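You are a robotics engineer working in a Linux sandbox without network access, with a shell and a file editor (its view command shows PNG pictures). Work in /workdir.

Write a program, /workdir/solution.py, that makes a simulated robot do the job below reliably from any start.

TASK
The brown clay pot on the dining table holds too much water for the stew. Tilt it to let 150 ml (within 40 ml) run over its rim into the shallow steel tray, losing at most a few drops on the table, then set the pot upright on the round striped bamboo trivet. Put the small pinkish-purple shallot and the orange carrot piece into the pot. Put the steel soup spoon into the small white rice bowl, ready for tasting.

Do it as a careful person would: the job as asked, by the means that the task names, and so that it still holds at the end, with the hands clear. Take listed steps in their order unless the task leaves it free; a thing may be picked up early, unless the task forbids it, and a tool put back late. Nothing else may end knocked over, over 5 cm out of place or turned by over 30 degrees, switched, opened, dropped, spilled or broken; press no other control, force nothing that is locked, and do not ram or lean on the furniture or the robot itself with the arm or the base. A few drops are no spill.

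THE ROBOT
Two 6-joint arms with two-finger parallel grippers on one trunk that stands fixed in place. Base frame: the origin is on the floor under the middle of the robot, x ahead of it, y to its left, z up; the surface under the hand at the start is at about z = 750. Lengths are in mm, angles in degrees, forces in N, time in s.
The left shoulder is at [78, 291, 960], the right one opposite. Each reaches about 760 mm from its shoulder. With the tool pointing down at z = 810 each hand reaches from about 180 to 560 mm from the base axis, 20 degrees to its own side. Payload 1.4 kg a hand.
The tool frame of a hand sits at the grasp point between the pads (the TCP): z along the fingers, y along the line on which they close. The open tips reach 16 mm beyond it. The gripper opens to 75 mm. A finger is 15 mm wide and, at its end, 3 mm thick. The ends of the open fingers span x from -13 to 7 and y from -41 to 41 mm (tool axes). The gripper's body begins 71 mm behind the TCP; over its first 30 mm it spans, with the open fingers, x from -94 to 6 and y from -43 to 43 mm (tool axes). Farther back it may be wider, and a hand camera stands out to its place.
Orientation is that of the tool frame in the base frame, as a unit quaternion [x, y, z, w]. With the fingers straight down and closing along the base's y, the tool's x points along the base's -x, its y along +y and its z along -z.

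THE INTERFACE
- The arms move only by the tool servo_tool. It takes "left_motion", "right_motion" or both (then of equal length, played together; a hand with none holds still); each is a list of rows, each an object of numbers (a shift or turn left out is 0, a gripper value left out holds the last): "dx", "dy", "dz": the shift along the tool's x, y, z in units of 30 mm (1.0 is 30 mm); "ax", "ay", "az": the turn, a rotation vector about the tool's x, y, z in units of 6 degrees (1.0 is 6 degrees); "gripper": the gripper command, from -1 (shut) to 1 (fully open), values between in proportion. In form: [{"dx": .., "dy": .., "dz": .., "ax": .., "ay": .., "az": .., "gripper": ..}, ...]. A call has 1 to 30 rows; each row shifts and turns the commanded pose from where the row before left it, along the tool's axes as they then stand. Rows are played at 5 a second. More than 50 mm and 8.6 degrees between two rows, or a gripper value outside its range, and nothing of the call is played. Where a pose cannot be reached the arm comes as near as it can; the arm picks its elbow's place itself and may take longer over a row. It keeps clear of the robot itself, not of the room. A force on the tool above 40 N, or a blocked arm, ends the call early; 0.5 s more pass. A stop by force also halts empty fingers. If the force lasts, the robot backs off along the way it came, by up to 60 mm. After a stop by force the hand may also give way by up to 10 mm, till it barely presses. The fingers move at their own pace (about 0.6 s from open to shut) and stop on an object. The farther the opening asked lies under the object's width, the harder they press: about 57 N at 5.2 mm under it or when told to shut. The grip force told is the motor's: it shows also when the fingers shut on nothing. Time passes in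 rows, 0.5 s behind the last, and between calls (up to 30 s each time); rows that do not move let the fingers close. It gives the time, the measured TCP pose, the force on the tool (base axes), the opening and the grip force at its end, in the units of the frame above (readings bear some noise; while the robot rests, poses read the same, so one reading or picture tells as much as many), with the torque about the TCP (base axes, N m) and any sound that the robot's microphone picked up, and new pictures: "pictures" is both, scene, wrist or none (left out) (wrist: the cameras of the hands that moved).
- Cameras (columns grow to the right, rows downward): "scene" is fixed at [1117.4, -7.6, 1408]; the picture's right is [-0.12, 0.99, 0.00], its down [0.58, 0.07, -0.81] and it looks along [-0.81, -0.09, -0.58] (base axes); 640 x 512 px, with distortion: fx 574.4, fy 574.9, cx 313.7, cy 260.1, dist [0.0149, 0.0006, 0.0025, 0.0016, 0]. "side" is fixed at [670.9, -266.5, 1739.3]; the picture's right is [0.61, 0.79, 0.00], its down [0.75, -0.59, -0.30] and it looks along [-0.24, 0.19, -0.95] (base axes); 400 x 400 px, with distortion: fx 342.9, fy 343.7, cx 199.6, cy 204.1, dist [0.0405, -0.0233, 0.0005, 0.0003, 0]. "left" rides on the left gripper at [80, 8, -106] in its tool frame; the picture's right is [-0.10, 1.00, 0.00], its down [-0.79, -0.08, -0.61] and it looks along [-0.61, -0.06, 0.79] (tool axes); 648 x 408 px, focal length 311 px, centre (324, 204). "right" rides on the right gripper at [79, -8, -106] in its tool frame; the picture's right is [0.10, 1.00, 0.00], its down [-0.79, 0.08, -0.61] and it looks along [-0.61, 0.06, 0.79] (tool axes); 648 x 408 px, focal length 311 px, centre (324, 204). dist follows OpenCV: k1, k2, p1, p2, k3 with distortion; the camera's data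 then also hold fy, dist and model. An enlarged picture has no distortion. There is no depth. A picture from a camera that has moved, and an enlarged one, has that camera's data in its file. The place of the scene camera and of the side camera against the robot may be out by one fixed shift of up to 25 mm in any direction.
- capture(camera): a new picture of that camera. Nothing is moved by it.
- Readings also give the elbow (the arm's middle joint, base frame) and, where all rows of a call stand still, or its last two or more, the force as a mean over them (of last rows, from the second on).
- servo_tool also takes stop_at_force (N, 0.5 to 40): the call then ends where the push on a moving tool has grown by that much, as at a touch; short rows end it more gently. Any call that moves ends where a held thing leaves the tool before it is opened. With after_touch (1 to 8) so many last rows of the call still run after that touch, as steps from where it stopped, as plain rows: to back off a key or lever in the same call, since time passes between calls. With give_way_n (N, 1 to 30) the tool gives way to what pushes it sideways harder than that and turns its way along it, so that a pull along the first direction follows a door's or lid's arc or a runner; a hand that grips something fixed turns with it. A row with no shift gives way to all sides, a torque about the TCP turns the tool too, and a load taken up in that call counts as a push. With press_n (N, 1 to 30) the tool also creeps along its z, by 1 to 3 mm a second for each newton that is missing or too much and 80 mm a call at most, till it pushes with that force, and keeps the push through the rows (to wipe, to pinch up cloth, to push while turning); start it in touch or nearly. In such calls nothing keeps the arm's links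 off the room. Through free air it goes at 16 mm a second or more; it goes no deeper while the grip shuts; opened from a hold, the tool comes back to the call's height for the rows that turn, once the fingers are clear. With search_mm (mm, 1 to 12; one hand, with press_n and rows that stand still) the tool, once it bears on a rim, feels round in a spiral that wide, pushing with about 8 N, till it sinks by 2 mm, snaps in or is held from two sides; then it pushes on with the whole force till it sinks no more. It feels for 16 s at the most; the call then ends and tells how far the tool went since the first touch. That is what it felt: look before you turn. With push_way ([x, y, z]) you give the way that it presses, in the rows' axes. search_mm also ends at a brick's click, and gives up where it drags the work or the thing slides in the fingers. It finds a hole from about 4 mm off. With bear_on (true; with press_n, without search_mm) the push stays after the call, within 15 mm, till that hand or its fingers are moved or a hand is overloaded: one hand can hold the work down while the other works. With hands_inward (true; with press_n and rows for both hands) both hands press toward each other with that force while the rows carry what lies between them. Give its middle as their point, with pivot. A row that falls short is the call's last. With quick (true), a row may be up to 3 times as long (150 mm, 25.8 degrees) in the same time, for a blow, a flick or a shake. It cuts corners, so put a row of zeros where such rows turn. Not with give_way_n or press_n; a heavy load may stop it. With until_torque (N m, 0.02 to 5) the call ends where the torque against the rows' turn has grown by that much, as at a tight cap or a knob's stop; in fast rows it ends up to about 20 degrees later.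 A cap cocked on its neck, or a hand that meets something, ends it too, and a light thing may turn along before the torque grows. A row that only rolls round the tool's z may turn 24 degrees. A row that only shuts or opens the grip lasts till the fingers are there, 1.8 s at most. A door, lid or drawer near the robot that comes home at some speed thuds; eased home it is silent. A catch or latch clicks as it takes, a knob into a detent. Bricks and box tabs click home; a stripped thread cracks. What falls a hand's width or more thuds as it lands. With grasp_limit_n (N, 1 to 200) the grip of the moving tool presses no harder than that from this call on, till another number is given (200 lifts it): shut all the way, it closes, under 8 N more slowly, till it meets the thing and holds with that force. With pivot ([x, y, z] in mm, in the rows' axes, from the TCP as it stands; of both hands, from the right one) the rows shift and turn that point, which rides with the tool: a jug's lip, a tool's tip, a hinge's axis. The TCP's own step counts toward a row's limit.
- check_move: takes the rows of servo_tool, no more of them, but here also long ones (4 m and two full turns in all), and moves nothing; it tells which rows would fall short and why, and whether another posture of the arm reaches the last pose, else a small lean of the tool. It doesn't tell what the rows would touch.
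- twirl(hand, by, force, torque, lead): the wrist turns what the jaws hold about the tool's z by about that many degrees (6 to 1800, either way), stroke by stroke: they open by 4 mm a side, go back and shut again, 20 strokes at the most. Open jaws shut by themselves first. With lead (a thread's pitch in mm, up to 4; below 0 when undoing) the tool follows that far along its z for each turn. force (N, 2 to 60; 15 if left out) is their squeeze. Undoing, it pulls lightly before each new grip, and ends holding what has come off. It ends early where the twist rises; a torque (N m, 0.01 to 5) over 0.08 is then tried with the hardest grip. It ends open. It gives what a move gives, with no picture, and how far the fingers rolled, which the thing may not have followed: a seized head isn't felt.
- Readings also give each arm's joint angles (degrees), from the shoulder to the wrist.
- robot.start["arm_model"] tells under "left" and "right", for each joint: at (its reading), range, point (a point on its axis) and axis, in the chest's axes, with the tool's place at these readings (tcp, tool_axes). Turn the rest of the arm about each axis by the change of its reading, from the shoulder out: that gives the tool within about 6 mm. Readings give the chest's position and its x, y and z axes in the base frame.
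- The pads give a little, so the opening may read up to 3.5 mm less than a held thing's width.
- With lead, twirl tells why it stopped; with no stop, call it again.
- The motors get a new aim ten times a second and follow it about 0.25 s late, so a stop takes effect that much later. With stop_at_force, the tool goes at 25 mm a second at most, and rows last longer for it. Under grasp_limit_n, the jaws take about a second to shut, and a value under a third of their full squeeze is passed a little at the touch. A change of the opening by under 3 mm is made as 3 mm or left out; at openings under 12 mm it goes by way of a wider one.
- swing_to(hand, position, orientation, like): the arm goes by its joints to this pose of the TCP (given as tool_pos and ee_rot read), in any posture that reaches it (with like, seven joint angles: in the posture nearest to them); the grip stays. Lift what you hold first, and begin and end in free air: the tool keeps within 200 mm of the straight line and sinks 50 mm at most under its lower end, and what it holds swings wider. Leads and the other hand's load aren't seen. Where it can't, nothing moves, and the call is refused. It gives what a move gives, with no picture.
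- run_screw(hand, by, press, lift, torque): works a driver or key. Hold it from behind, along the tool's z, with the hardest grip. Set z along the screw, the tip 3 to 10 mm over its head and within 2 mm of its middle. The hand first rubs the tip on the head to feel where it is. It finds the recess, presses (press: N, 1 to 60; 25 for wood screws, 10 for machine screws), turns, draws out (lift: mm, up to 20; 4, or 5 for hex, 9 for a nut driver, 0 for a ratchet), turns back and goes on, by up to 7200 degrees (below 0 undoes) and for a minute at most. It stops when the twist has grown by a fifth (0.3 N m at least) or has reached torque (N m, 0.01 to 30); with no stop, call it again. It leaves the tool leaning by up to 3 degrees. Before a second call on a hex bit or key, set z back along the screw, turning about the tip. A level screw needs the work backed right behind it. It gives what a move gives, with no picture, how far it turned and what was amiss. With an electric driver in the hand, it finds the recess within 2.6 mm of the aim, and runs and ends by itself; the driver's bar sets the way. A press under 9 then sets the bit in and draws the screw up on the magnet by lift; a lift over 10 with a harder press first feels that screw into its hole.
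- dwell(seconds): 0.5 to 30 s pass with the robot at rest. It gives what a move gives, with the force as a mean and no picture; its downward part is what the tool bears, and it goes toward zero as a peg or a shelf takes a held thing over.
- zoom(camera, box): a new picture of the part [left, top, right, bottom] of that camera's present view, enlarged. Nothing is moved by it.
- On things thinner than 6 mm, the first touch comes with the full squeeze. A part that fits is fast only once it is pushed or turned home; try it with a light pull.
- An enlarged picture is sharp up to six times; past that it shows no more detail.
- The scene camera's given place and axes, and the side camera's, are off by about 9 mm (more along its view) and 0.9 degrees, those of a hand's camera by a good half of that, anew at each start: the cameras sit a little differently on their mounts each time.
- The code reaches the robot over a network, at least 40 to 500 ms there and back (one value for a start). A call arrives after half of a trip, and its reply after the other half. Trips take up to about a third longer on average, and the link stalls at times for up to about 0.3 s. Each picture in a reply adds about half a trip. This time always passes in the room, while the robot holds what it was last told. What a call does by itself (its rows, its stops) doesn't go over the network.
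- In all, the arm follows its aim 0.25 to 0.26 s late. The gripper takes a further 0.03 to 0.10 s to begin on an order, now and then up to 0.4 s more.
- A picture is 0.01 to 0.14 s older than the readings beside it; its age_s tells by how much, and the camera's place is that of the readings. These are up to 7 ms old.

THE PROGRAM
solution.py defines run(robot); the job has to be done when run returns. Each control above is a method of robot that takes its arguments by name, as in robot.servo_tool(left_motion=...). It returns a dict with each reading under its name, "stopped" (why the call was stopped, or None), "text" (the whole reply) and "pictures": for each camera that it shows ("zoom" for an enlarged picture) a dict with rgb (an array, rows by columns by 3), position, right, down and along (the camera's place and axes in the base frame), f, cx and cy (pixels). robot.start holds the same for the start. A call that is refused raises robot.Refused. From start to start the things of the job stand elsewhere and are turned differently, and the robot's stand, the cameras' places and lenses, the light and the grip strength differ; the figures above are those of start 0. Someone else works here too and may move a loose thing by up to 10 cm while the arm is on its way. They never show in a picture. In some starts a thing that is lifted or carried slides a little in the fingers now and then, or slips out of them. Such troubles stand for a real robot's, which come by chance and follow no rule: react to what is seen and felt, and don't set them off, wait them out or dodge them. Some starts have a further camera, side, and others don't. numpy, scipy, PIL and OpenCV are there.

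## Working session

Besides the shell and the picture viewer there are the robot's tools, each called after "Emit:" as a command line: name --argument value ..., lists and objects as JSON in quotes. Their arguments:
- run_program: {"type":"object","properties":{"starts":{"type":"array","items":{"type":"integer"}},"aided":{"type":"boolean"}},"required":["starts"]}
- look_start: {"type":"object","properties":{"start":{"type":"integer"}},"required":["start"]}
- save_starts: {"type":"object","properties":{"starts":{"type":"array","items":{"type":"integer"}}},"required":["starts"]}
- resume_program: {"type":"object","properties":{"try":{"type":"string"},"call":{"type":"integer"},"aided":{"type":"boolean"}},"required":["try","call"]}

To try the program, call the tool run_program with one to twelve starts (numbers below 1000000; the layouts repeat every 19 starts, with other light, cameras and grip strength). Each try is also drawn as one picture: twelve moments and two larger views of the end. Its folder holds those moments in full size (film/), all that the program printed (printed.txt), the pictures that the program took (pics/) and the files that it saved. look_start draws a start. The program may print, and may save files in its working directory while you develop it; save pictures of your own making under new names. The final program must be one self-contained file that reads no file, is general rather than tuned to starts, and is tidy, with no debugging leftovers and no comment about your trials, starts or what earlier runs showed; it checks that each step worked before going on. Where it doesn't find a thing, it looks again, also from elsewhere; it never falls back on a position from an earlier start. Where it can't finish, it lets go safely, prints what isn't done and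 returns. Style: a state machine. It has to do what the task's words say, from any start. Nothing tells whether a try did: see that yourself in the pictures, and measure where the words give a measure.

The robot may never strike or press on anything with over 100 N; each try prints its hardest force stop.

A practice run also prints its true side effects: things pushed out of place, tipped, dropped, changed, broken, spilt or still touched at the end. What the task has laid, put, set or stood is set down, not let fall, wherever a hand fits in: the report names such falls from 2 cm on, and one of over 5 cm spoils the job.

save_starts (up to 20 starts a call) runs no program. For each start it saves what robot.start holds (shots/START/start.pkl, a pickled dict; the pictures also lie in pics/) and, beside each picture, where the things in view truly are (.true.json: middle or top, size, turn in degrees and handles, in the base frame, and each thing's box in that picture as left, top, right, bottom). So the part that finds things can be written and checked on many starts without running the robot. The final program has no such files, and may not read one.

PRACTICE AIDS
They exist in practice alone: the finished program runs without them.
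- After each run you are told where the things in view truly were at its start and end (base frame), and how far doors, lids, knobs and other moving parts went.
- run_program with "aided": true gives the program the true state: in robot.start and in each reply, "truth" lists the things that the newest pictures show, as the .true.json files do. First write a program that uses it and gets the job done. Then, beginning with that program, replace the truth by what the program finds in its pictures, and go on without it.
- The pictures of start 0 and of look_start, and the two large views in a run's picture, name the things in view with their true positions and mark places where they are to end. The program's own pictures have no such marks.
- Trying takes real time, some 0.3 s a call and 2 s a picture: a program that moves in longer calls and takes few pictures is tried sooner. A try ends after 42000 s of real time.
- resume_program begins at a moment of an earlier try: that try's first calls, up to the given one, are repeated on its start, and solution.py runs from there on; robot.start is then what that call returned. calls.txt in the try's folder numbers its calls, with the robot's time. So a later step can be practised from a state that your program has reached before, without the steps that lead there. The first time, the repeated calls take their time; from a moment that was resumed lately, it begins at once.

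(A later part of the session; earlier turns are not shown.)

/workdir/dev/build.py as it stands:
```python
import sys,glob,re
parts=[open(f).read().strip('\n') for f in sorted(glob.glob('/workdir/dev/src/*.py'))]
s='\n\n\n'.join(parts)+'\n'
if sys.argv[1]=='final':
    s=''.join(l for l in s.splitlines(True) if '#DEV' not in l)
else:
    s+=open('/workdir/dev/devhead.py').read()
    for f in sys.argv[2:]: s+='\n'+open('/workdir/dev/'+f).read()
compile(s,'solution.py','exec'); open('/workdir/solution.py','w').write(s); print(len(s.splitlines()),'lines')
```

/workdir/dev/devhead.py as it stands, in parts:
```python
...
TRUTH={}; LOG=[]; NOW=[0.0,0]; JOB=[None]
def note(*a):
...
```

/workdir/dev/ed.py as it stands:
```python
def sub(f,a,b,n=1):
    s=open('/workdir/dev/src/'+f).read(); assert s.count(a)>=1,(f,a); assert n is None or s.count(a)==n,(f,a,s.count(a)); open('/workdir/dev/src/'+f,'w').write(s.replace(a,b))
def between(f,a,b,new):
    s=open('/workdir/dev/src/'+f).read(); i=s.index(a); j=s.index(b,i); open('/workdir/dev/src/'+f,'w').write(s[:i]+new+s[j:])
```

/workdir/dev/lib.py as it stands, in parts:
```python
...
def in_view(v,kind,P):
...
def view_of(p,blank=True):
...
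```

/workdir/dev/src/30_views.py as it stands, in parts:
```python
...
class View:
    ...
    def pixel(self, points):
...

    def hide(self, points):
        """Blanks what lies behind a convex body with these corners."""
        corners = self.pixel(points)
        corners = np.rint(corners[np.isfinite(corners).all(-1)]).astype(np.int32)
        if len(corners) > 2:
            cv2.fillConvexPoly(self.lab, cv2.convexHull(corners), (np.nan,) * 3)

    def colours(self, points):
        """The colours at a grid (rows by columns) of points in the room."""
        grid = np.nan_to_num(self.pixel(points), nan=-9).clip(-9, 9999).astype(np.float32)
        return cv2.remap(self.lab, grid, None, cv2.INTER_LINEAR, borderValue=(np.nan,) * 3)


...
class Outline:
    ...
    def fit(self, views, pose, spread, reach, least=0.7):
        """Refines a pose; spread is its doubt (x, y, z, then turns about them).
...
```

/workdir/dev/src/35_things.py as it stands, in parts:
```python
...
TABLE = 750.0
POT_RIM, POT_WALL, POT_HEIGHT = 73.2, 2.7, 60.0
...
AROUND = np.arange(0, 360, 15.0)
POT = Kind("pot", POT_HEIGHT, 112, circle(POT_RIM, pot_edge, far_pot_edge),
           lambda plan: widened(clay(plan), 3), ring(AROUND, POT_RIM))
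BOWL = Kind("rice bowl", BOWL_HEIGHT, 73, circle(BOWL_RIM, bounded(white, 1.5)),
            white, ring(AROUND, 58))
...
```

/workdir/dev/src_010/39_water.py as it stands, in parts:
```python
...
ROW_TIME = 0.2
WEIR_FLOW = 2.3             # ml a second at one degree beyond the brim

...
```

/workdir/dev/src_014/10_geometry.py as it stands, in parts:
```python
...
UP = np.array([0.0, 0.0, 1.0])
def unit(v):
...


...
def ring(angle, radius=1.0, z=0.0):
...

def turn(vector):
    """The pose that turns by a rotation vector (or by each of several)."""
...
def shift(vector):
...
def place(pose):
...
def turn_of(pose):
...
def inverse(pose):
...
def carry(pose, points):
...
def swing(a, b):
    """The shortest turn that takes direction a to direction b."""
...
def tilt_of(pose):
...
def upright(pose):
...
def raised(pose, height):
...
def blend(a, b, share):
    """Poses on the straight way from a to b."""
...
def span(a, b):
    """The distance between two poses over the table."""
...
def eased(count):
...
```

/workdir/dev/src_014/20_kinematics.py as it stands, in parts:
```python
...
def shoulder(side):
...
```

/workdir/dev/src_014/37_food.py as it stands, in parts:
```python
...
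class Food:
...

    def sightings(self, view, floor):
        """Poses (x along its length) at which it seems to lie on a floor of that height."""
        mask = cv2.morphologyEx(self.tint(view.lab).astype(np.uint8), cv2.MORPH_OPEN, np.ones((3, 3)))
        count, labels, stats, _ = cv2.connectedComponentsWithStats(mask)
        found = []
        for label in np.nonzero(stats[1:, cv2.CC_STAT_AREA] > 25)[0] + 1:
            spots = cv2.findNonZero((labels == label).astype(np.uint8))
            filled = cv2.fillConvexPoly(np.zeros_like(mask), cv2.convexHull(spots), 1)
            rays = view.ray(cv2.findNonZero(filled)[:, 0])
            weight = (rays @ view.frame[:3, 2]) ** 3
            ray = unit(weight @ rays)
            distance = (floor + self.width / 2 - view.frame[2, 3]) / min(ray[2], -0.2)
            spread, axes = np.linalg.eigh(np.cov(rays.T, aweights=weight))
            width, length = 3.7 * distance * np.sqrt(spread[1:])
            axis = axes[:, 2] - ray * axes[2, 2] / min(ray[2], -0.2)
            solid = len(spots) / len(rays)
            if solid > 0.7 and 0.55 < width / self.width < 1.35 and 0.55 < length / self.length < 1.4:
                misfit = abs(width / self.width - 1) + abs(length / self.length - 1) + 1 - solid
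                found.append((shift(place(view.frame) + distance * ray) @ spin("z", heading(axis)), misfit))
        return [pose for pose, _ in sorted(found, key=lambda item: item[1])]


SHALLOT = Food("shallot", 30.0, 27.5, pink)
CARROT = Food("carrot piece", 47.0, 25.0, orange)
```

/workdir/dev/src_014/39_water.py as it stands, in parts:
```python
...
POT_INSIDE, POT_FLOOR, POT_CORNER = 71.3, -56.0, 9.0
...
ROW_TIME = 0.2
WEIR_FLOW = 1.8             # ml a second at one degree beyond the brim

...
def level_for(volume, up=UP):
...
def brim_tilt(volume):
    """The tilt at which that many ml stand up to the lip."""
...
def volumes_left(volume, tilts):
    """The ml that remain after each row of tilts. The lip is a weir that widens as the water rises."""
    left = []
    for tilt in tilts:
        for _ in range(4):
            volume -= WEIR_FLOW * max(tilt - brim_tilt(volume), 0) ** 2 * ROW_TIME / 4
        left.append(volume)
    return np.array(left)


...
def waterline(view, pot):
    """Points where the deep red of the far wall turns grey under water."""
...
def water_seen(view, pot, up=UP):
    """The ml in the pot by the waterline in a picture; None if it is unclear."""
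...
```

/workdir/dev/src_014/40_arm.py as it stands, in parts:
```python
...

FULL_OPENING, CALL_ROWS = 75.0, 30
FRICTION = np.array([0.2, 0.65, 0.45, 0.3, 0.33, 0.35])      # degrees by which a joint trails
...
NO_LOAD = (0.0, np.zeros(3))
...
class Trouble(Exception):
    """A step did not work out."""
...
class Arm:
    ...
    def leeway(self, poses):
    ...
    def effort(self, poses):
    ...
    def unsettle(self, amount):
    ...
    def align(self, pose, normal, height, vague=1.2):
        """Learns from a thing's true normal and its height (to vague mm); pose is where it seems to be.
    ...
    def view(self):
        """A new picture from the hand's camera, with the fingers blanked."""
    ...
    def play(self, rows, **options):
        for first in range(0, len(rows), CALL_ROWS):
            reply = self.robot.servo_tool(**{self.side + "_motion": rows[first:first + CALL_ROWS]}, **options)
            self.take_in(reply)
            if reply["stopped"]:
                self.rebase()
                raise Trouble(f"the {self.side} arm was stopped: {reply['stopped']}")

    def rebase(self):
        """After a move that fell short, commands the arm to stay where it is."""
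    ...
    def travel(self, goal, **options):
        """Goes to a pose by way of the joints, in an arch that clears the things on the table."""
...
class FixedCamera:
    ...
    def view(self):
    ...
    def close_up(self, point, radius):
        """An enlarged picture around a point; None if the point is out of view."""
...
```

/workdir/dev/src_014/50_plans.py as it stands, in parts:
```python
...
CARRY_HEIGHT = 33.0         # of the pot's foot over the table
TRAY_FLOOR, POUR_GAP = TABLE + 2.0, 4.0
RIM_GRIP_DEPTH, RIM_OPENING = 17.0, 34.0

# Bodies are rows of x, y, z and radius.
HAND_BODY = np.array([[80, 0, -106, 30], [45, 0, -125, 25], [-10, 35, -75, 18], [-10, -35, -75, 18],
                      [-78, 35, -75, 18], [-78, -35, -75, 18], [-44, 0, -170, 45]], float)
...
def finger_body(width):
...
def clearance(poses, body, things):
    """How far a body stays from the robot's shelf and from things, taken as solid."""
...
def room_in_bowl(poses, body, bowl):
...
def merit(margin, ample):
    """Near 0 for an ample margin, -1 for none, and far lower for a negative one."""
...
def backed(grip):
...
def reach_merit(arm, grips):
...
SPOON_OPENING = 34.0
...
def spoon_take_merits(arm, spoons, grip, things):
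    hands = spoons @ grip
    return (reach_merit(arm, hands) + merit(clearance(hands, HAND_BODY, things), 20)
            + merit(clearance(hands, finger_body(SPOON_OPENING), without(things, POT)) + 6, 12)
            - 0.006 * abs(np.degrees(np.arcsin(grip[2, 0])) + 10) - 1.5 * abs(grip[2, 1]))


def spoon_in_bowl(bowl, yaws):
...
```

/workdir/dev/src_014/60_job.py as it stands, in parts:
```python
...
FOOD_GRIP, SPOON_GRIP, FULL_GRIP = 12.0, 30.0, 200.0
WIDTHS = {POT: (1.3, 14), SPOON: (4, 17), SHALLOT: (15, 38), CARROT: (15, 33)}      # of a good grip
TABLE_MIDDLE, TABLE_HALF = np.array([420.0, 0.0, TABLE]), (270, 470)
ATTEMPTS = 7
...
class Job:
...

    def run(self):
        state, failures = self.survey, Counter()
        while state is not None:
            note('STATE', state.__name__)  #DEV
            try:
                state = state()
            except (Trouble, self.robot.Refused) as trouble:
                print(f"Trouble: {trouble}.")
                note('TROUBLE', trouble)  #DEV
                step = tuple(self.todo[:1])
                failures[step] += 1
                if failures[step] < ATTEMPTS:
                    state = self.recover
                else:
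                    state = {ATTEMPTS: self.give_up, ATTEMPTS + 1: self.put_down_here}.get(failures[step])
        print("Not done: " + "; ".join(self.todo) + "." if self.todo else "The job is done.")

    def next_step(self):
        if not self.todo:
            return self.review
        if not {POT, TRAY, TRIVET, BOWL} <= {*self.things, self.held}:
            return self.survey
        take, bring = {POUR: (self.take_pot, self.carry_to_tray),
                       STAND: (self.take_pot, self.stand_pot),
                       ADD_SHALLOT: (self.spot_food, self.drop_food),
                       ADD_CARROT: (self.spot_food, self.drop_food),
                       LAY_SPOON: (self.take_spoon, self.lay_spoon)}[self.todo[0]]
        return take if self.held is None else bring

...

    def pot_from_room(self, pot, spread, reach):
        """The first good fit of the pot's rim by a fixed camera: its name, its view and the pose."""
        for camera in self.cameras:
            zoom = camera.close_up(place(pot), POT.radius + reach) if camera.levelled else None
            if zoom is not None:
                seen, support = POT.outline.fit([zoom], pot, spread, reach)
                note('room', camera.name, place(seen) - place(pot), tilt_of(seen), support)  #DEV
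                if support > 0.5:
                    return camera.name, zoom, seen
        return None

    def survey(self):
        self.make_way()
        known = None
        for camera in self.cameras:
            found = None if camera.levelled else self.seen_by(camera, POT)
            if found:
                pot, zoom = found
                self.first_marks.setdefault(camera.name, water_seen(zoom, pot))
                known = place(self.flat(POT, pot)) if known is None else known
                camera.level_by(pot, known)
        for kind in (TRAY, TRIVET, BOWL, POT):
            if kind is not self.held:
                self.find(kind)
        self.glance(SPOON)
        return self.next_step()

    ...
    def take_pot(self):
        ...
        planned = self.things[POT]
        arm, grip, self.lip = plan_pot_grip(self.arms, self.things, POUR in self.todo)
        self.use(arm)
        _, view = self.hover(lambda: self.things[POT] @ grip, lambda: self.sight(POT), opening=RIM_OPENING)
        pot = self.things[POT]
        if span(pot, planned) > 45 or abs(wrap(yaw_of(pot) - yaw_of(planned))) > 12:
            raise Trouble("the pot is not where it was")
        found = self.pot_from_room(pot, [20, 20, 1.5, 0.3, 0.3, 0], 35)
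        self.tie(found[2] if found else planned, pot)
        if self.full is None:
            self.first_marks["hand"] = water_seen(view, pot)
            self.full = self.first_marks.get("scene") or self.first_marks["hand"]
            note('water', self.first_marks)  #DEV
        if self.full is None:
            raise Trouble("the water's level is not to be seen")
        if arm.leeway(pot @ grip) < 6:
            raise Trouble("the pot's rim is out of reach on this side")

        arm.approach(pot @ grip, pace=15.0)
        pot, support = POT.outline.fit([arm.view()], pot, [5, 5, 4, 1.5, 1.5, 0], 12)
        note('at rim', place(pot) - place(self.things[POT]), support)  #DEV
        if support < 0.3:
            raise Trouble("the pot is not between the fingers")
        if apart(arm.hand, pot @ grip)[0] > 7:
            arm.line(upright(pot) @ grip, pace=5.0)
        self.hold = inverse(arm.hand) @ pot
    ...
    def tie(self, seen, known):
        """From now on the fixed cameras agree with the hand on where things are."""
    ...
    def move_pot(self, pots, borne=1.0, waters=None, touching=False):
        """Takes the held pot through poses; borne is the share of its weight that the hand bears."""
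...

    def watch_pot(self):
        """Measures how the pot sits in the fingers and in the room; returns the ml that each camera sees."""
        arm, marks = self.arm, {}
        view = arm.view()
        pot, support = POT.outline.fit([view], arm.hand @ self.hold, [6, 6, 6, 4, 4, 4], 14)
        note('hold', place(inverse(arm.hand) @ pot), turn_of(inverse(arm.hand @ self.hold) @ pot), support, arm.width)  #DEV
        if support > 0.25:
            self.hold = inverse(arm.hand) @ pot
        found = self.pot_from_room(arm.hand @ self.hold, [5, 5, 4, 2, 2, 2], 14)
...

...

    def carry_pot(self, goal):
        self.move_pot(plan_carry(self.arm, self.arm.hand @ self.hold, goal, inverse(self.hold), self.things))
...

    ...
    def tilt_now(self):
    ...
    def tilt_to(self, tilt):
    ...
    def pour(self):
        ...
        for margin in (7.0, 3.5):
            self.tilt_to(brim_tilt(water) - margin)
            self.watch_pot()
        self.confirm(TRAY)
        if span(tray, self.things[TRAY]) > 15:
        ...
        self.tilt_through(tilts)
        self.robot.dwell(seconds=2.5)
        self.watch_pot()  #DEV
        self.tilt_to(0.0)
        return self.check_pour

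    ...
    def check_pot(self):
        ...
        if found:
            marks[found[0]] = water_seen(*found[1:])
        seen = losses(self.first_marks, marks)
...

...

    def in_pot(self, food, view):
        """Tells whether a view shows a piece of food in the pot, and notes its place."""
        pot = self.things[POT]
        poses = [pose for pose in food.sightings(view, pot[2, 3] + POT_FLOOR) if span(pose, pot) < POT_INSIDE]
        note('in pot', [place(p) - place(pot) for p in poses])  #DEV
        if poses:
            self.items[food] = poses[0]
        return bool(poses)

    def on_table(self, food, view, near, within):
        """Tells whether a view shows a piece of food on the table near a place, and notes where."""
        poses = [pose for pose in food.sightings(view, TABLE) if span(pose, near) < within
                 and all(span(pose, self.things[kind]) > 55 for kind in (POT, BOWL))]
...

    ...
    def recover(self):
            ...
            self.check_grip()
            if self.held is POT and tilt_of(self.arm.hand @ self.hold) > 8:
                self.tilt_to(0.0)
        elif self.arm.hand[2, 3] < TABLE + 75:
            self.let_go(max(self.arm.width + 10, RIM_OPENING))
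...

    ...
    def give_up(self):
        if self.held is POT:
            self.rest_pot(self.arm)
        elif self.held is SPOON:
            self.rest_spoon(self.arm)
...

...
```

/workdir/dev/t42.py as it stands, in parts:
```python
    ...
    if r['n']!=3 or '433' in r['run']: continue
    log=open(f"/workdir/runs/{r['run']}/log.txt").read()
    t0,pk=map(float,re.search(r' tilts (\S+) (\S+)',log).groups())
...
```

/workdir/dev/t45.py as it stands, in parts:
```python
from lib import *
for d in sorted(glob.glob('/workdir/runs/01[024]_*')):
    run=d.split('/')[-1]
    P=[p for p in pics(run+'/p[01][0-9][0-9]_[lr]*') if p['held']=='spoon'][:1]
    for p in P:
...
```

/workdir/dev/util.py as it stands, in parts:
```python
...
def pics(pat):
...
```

View /workdir/view/a.png

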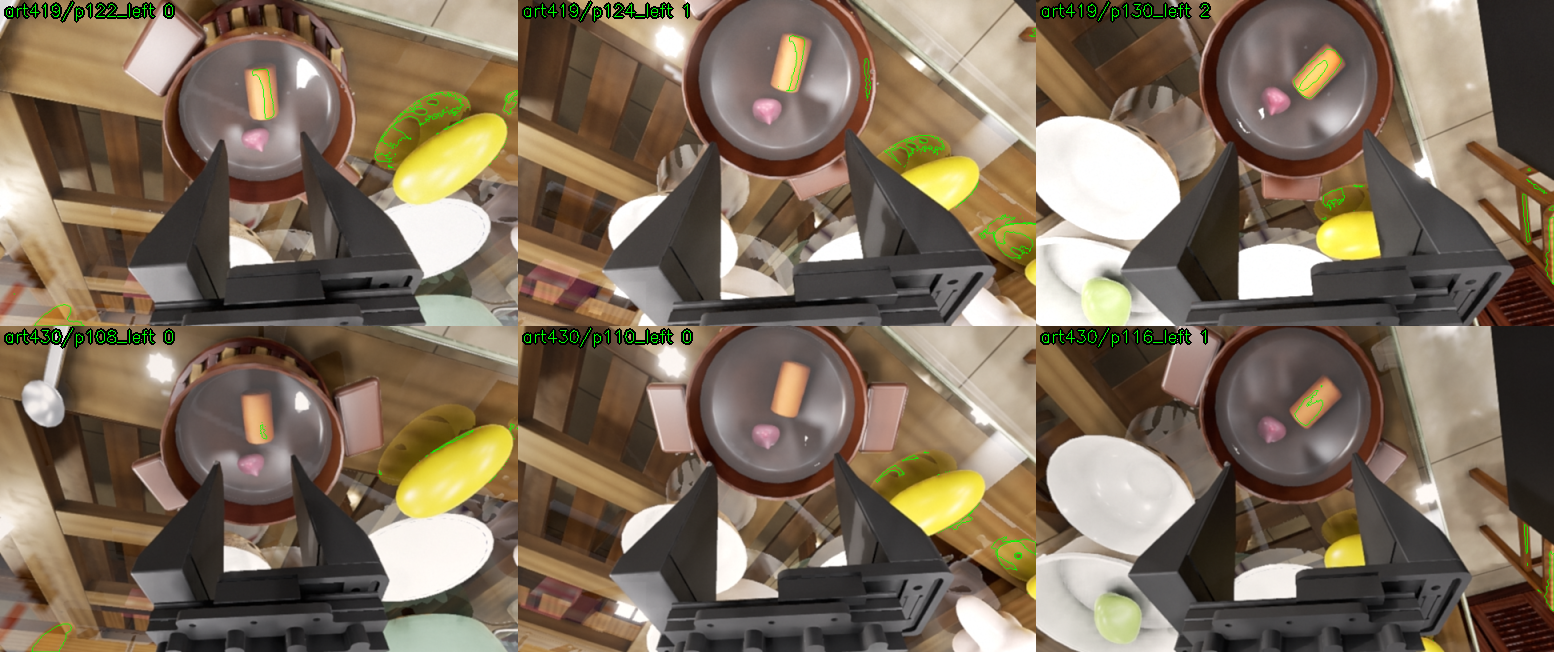

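```bash
cd /workdir/dev; python3 - <<'EOF'
from ed import *
sub('37_food.py','''    def sightings(self, view, floor):
        """Poses (x along its length) at which it seems to lie on a floor of that height."""
        mask = cv2.morphologyEx(self.tint(view.lab).astype(np.uint8), cv2.MORPH_OPEN, np.ones((3, 3)))
''','''    def sightings(self, view, floor, faded=1.0):
        """Poses (x along its length) at which it seems to lie on a floor of that height."""
        tinted = self.tint(view.lab / np.float32([1, faded, faded]))
        mask = cv2.morphologyEx(tinted.astype(np.uint8), cv2.MORPH_OPEN, np.ones((3, 3)))
''')
EOF
cat > t47.py <<'EOF'
from lib import *
import re
from collections import Counter
C=Counter()
for d in sorted(glob.glob('/workdir/runs/01[024]_*')):
    run=d.split('/')[-1]; log=open(d+'/log.txt').read()
    ch=[int(x) for x in re.findall(r'#(\d+) STATE check_food',log)]
    if len(ch)<2: continue
    for p in pics(run+'/p[01][0-9][0-9]_[lr]*'):
        n=int(p['file'].split('/p')[1][:3])
        if 'pot' not in p['things']: continue
        v=view_of(p); pot=p['things']['pot']
        if in_view(v,POT,pot)<0.7 or np.linalg.norm(place(v.frame)-place(pot))>260: continue
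        for F,k in ((SHALLOT,0),(CARROT,1)):
            r=tuple(int(any(span(q,pot)<POT_INSIDE for q in F.sightings(v,pot[2,3]+POT_FLOOR,f))) for f in (1,0.8,0.65))
            C[F.name,n>ch[k],p['held']==F.name,r]+=1
            if n<=ch[k] and any(r) and p['held']!=F.name: print(p['file'],F.name,r)
for k in sorted(C): print(k,C[k])
EOF
python3 t47.py
```

```text
010_start382/p032_right carrot piece (0, 0, 1)
010_start383/p091_left carrot piece (0, 0, 1)
010_start385/p023_right carrot piece (0, 0, 1)
010_start385/p076_right carrot piece (0, 1, 0)
010_start392/p024_right carrot piece (0, 1, 0)
010_start392/p026_right carrot piece (0, 1, 0)
010_start392/p067_right carrot piece (0, 1, 0)
012_start401/p020_right carrot piece (0, 0, 1)
012_start401/p088_left carrot piece (0, 1, 1)
012_start402/p086_left carrot piece (0, 0, 1)
012_start405/p023_right carrot piece (0, 1, 0)
012_start405/p062_right carrot piece (1, 0, 0)
012_start406/p020_right carrot piece (0, 0, 1)
012_start413/p065_right shallot (0, 0, 1)
012_start413/p065_right carrot piece (0, 0, 1)
012_start414/p020_right carrot piece (0, 0, 1)
012_start414/p028_right carrot piece (0, 0, 1)
012_start414/p031_right carrot piece (0, 0, 1)
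012_start414/p076_right carrot piece (0, 0, 1)
012_start415/p070_right carrot piece (0, 1, 0)
014_start419/p066_left carrot piece (0, 1, 0)
014_start419/p069_left carrot piece (0, 1, 0)
014_start419/p086_left carrot piece (0, 1, 0)
014_start426/p025_right carrot piece (0, 0, 1)
014_start427/p088_right carrot piece (0, 0, 1)
014_start428/p020_right carrot piece (0, 0, 1)
014_start428/p061_right carrot piece (0, 0, 1)
014_start430/p070_right carrot piece (0, 1, 0)
014_start431/p020_right carrot piece (0, 0, 1)
014_start431/p066_right carrot piece (0, 1, 0)
014_start433/p020_right carrot piece (0, 0, 1)
014_start433/p046_right carrot piece (0, 0, 1)
014_start433/p093_right carrot piece (0, 0, 1)
014_start435/p023_right carrot piece (0, 1, 0)
014_start435/p063_right carrot piece (0, 1, 0)
014_start436/p063_right carrot piece (0, 1, 0)
('carrot piece', False, False, (0, 0, 0)) 105
('carrot piece', False, False, (0, 0, 1)) 19
('carrot piece', False, False, (0, 1, 0)) 14
('carrot piece', False, False, (0, 1, 1)) 1
('carrot piece', False, False, (1, 0, 0)) 1
('carrot piece', False, True, (0, 0, 0)) 26
('carrot piece', True, False, (0, 0, 0)) 1
('carrot piece', True, False, (0, 1, 1)) 4
('carrot piece', True, False, (1, 1, 1)) 24
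('shallot', False, False, (0, 0, 0)) 89
('shallot', False, False, (0, 0, 1)) 1
('shallot', False, True, (0, 0, 0)) 25
('shallot', True, False, (0, 0, 0)) 26
('shallot', True, False, (1, 1, 1)) 54
```

```bash
cd /workdir/dev; python3 - <<'EOF'
from ed import *
between('30_views.py','    def hide(self','    def colours(','''    def behind(self, points):
        """Which pixels lie behind a convex body with these corners."""
        corners, mask = self.pixel(points), np.zeros(self.lab.shape[:2], np.uint8)
        corners = np.rint(corners[np.isfinite(corners).all(-1)]).astype(np.int32)
        if len(corners) > 2:
            cv2.fillConvexPoly(mask, cv2.convexHull(corners), 1)
        return mask > 0

    def hide(self, points):
        self.lab[self.behind(points)] = np.nan

    def show_only(self, points):
        self.lab[~self.behind(points)] = np.nan

''')
between('60_job.py','    def in_pot(self','    def on_table(','''    def in_pot(self, food, view):
        """Tells whether a view shows a piece of food in the pot, where the water pales it; notes its place."""
        pot = self.things[POT]
        for level in (0.0, level_for(self.full - self.poured)):
            view.show_only(carry(pot, ring(AROUND, POT_INSIDE - 2, level)))
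        poses = food.sightings(view, pot[2, 3] + POT_FLOOR, faded=0.7)
        note('in pot', [place(p) - place(pot) for p in poses])  #DEV
        if poses:
            self.items[food] = poses[0]
        return bool(poses)

''')
s=open('t47.py').read()
s=s.replace("        for F,k in","        for level in (0.0, level_for(340)): v.show_only(carry(pot, ring(AROUND, POT_INSIDE - 2, level)))\n        for F,k in").replace("(1,0.8,0.65)","(1,0.7,0.6)")
open('t47.py','w').write(s)
EOF
python3 t47.py
```

```text
012_start414/p020_right carrot piece (0, 1, 1)
014_start428/p020_right carrot piece (0, 0, 1)
014_start433/p020_right carrot piece (0, 0, 1)
('carrot piece', False, False, (0, 0, 0)) 137
('carrot piece', False, False, (0, 0, 1)) 2
('carrot piece', False, False, (0, 1, 1)) 1
('carrot piece', False, True, (0, 0, 0)) 26
('carrot piece', True, False, (0, 0, 0)) 1
('carrot piece', True, False, (0, 1, 1)) 4
('carrot piece', True, False, (1, 1, 1)) 24
('shallot', False, False, (0, 0, 0)) 90
('shallot', False, True, (0, 0, 0)) 23
('shallot', False, True, (1, 1, 1)) 2
('shallot', True, False, (0, 0, 0)) 26
('shallot', True, False, (1, 1, 1)) 54
```

```bash
cd /workdir/dev; python3 - <<'EOF'
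from ed import *
sub('39_water.py','WEIR_FLOW = 1.8 ','WEIR_FLOW = 2.3 ')
s=open('src/39_water.py').read().rstrip('\n')+'''


def surface_seen(view, pot, volume, up):
    """Which way is up in the pot, by the waterline of a known volume; None if it is unclear."""
    points = waterline(view, pot)
    if len(points) < 25:
        return None

    def misfit(slope):
        normal = unit(np.r_[slope, 1])
        return points @ normal / normal[2] - level_for(volume, normal)

    slope = up[:2] / up[2]
    for scale in (2.0, 0.5):
        slope = optimize.least_squares(misfit, slope, bounds=(-1.5, 1.5), loss="cauchy", f_scale=scale).x
    return unit(np.r_[slope, 1]) if np.mean(np.abs(misfit(slope)) < 0.8) > 0.7 else None
'''
open('src/39_water.py','w').write(s)

sub('40_arm.py','''            if reply["stopped"]:
                self.rebase()
''','''            if reply["stopped"]:
                self.load = self.load if self.width > SHUT else NO_LOAD
                self.rebase()
''')
sub('40_arm.py','FULL_OPENING, CALL_ROWS = 75.0, 30','FULL_OPENING, SHUT, CALL_ROWS = 75.0, 1.3, 30')
sub('60_job.py','WIDTHS = {POT: (1.3, 14)','WIDTHS = {POT: (SHUT, 14)')

sub('50_plans.py','''    hands = spoons @ grip
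    merits = (reach_merit(arm, hands) + merit(clearance(hands, HAND_BODY, things), 20)
              + merit(room_in_bowl(hands, finger_body(SPOON_OPENING), things[BOWL]), 10)
              - 0.002 * arm.effort(hands))
''','''    hands = spoons @ grip
    overlook = np.degrees(np.arcsin(unit(place(backed(hands) @ arm.eye) - place(things[BOWL]))[:, 2]))
    merits = (reach_merit(arm, hands) + merit(clearance(hands, HAND_BODY, things), 20)
              + merit(room_in_bowl(hands, finger_body(SPOON_OPENING), things[BOWL]), 10)
              + merit(overlook - 18, 12) - 0.002 * arm.effort(backed(hands)))
''')
sub('50_plans.py','RIM_GRIP_DEPTH, RIM_OPENING = 17.0, 34.0\n','RIM_GRIP_DEPTH, RIM_OPENING = 17.0, 34.0\nPINCHED_RADIUS = 70.0       # from the pads to the middle of the pot whose wall they pinch\n')

between('60_job.py','    def run(self):','    def next_step(self):','''    def run(self):
        state, failures, endings = self.survey, Counter(), iter((self.give_up, self.put_down_here))
        while state is not None:
            note('STATE', state.__name__)  #DEV
            try:
                state = state()
            except (Trouble, self.robot.Refused) as trouble:
                print(f"Trouble: {trouble}.")
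                note('TROUBLE', trouble)  #DEV
                failures[len(self.todo), self.held] += 1
                state = self.recover if max(failures.values()) < ATTEMPTS else next(endings, None)
        print("Not done: " + "; ".join(self.todo) + "." if self.todo else "The job is done.")

''')
sub('60_job.py','''        for _ in range(4):
            self.arm.travel(backed(goal), **options)
''','''        for farther in (0, 0, 35, 0):
            spot = backed(goal) @ shift([0, 0, -farther])
            self.arm.travel(spot if self.arm.leeway(spot) > 2 else backed(goal), **options)
''')
sub('60_job.py','''            self.full = self.first_marks.get("scene") or self.first_marks["hand"]
            note('water', self.first_marks)  #DEV
        if self.full is None:
            raise Trouble("the water's level is not to be seen")
''','''            note('water', self.first_marks)  #DEV
            volumes = list(filter(None, map(self.first_marks.get, ("scene", "hand"))))
            if not volumes:
                raise Trouble("the water's level is not to be seen")
            self.full = np.mean(volumes)
''')
between('60_job.py','    def watch_pot(self):','    def carry_pot(self','''    def check_hold(self):
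        """Measures how the pot sits in the fingers; returns the view, in the tool frame, if it shows that."""
        view, start = self.arm.view(), self.hold.copy()
        view.frame, start[1, 3] = self.arm.eye, np.copysign(PINCHED_RADIUS, start[1, 3])
        hold, support = POT.outline.fit([view], start, [6, 0.6, 6, 4, 4, 4], 14, least=0.4)
        note('hold', place(hold), turn_of(inverse(self.hold) @ hold), support, self.arm.width)  #DEV
        if support < 0.55:
            return None
        self.hold = hold
        return view

    def watch_pot(self):
        """Measures how the held pot leans; returns the ml that each camera sees in it."""
        arm, view, marks = self.arm, self.check_hold(), {}
        found = self.pot_from_room(arm.hand @ self.hold, [6, 6, 6, 2.5, 2.5, 2.5], 16)
        if found:
            zoom, seen = found
            arm.align(arm.hand @ self.hold, seen[:3, 2], seen[2, 3], vague=8.0)
            marks["scene"] = water_seen(zoom, seen, seen[2, :3])
        pot = arm.hand @ self.hold
        marks["hand"] = view and water_seen(view, self.hold, pot[2, :3])
        note('watch', carry(pot, [0, 0, -30]), tilt_of(pot), {k: v and round(v) for k, v in marks.items()}, TRUTH.get('clay pot', {}).get('centre'))  #DEV
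        return marks

    def plumb_pot(self):
        """Measures how the held pot leans by the water in it, which stands truly level."""
        view, pot = self.check_hold(), self.arm.hand @ self.hold
        up = view and surface_seen(view, self.hold, self.full - self.poured, pot[2, :3])
        self.arm.unsettle(3.0)
        if up is None:
            self.watch_pot()
        else:
            self.arm.align(pot @ swing(UP, up), UP, pot[2, 3], vague=8.0)
        note('plumb', up if up is None else np.degrees(np.arccos(up[2])), tilt_of(pot), self.tilt_now())  #DEV

    def lift_pot(self):
        """Takes up the weight, leaning a little against the way the pot will droop."""
        start, grip = self.arm.hand @ self.hold, place(inverse(self.hold))
        self.arm.unsettle(6.0)
        goal = raised(upright(start), 24) @ shift(grip) @ turn(-2.5 * np.cross(UP, ring(self.lip))) @ shift(-grip)
        self.move_pot(blend(start, goal, np.r_[np.zeros(3), eased(8)]), np.r_[eased(7), np.ones(4)], touching=True)
        return self.level_pot

    def level_pot(self):
        """Brings the pot upright at the height for carrying, and nearer if the arm is at full stretch."""
        self.watch_pot()
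        pot = self.arm.hand @ self.hold
        inward = np.outer((0, 10, 20, 30), unit((shoulder(self.arm.side) - place(pot)) * [1, 1, 0]))
        goals = shift(inward) @ raised(upright(pot), TABLE + CARRY_HEIGHT + POT_HEIGHT + 6 - pot[2, 3])
        goal = goals[np.argmax(np.minimum(self.arm.leeway(goals @ inverse(self.hold)), 10))]
        self.move_pot(blend(pot, goal, eased(max(6, int(tilt_of(pot) / 1.4)))))
        return self.next_step()

''')
between('60_job.py','    def pot_from_room(self','    def survey(self):','''    def pot_from_room(self, pot, spread, reach):
        """The scene camera's enlarged view of the pot and the pose of its rim; None if that is unclear."""
        camera = self.cameras[0]
        zoom = camera.close_up(place(pot), POT.radius + reach) if camera.levelled else None
        if zoom is None:
            return None
        seen, support = POT.outline.fit([zoom], pot, spread, reach)
        note('room', place(seen) - place(pot), tilt_of(seen), support)  #DEV
        return (zoom, seen) if support > 0.55 else None

''')
sub('60_job.py','self.tie(found[2] if found else planned, pot)','self.tie(found[1] if found else planned, pot)')
sub('60_job.py','''            marks[found[0]] = water_seen(*found[1:])''','''            marks["scene"] = water_seen(*found)''')
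sub('60_job.py','''            self.tilt_to(brim_tilt(water) - margin)
            self.watch_pot()
''','''            self.tilt_to(brim_tilt(water) - margin)
            self.plumb_pot()
''')
sub('60_job.py','''        self.robot.dwell(seconds=2.5)
        self.watch_pot()  #DEV
''','''        self.robot.dwell(seconds=2.5)
''')
sub('60_job.py','''            if self.held is POT and tilt_of(self.arm.hand @ self.hold) > 8:
                self.tilt_to(0.0)
''','''            if self.held is POT:
                return self.level_pot
''')
EOF
grep -n "align\|watch_pot" src/60_job.py; python3 t20.py | sed 's/.*| \([lr] [0-9]\)/\1/'; cat dry.py | head -40
```

```text
205:            pose = self.arm.align(pose, UP, self.top_of(kind, pose))
324:    def watch_pot(self):
330:            arm.align(arm.hand @ self.hold, seen[:3, 2], seen[2, 3], vague=8.0)
343:            self.watch_pot()
345:            self.arm.align(pot @ swing(UP, up), UP, pot[2, 3], vague=8.0)
358:        self.watch_pot()
368:        self.marks = self.watch_pot()
433:        before, self.marks = self.marks, self.watch_pot()
l 8 0.00 0.10 -0.27 
l 8 0.00 0.07 -0.06 
l 0 0.00 0.05 0.10 
l 0 0.00 -0.05 0.10 
l 8 0.00 0.10 0.09 
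r 18 -0.13 -0.44 -24.57 [444.  -9. 760.] left 0.09 -0.12 t 0.6
r 11 0.14 -0.55 -26.75 [490. -40. 760.] left 0.07 0.11 t 0.6
r 8 0.00 0.11 -369.72 [450.   0. 760.] left 0.06 -0.11 t 0.6
l 15 0.00 -0.19 -0.66 
l 8 0.00 0.06 0.09 
l 8 0.00 -0.10 0.09 
l 8 0.00 0.10 -0.27 
l 11 -0.14 -0.17 0.06 
l 8 0.00 0.10 0.09 
l 8 -0.14 -0.41 0.07 
r 16 0.00 -0.13 -26.01 [450. -40. 760.] left 0.09 0.11 t 0.7
l 0 0.00 0.04 0.10 
l 0 0.00 0.05 0.08 
l 0 0.00 0.04 0.08 
WATCH=('shallot','carrot piece','soup spoon')
def setup(job,robot):
    # the food is laid back into the bowl's neighbourhood-free spot, so that the water stays at rest
    job.todo=job.todo[2:]
    def drop():
        food=job.held; spot=np.r_[job.things[TRIVET][:2,3],TABLE+TRIVET_HEIGHT+food.width/2+3]+[0,25 if food is SHALLOT else -25,0]
        g,_=downward(spot,YAWS,(0,8,15),(-3,0,8)); m=reach_merit(job.arm,g)+merit(clearance(g,HAND_BODY,job.things),20)-0.002*job.arm.effort(g)
        goal=g[m.argmax()]; job.arm.travel(backed(goal)); job.arm.view(); job.descend(goal); job.check_grip(); job.let_go(food_opening(food)); job.arm.view()
        return job.finish_step()
    drop.__name__='drop'; job.drop_food=drop
```

```bash
cd /workdir/dev; python3 - <<'EOF'
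from ed import *
between('60_job.py','    def watch_pot(self):','    def lift_pot(self):','''    def plumb_pot(self, view):
        """Measures how the held pot leans by its water, which stands level; tells whether the view shows that."""
        pot = self.arm.hand @ self.hold
        up = view and surface_seen(view, self.hold, self.full - self.poured, pot[2, :3])
        if up is not None:
            self.arm.unsettle(3.0)
            self.arm.align(pot @ swing(UP, up), UP, pot[2, 3], vague=8.0)
        note('plumb', up if up is None else np.degrees(np.arccos(up[2])), tilt_of(pot), tilt_of(self.arm.hand @ self.hold))  #DEV
        return up is not None

    def watch_pot(self):
        """Measures how the held pot leans; returns the ml that each camera sees in it."""
        view = self.check_hold()
        found = self.pot_from_room(self.arm.hand @ self.hold, [6, 6, 6, 2.5, 2.5, 2.5], 16)
        if not found:
            self.plumb_pot(view)
            return {}
        zoom, seen = found
        pot = self.arm.align(self.arm.hand @ self.hold, seen[:3, 2], seen[2, 3], vague=8.0)
        marks = {"scene": water_seen(zoom, seen, seen[2, :3]), "hand": view and water_seen(view, self.hold, pot[2, :3])}
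        note('watch', carry(pot, [0, 0, -30]), tilt_of(pot), {k: v and round(v) for k, v in marks.items()})  #DEV
        return marks

''')
sub('60_job.py','''            self.plumb_pot()
''','''            if not self.plumb_pot(self.check_hold()):
                self.watch_pot()
''')
EOF
python3 build.py dev; cp -r src src_015
```

```text
2078 lines
```

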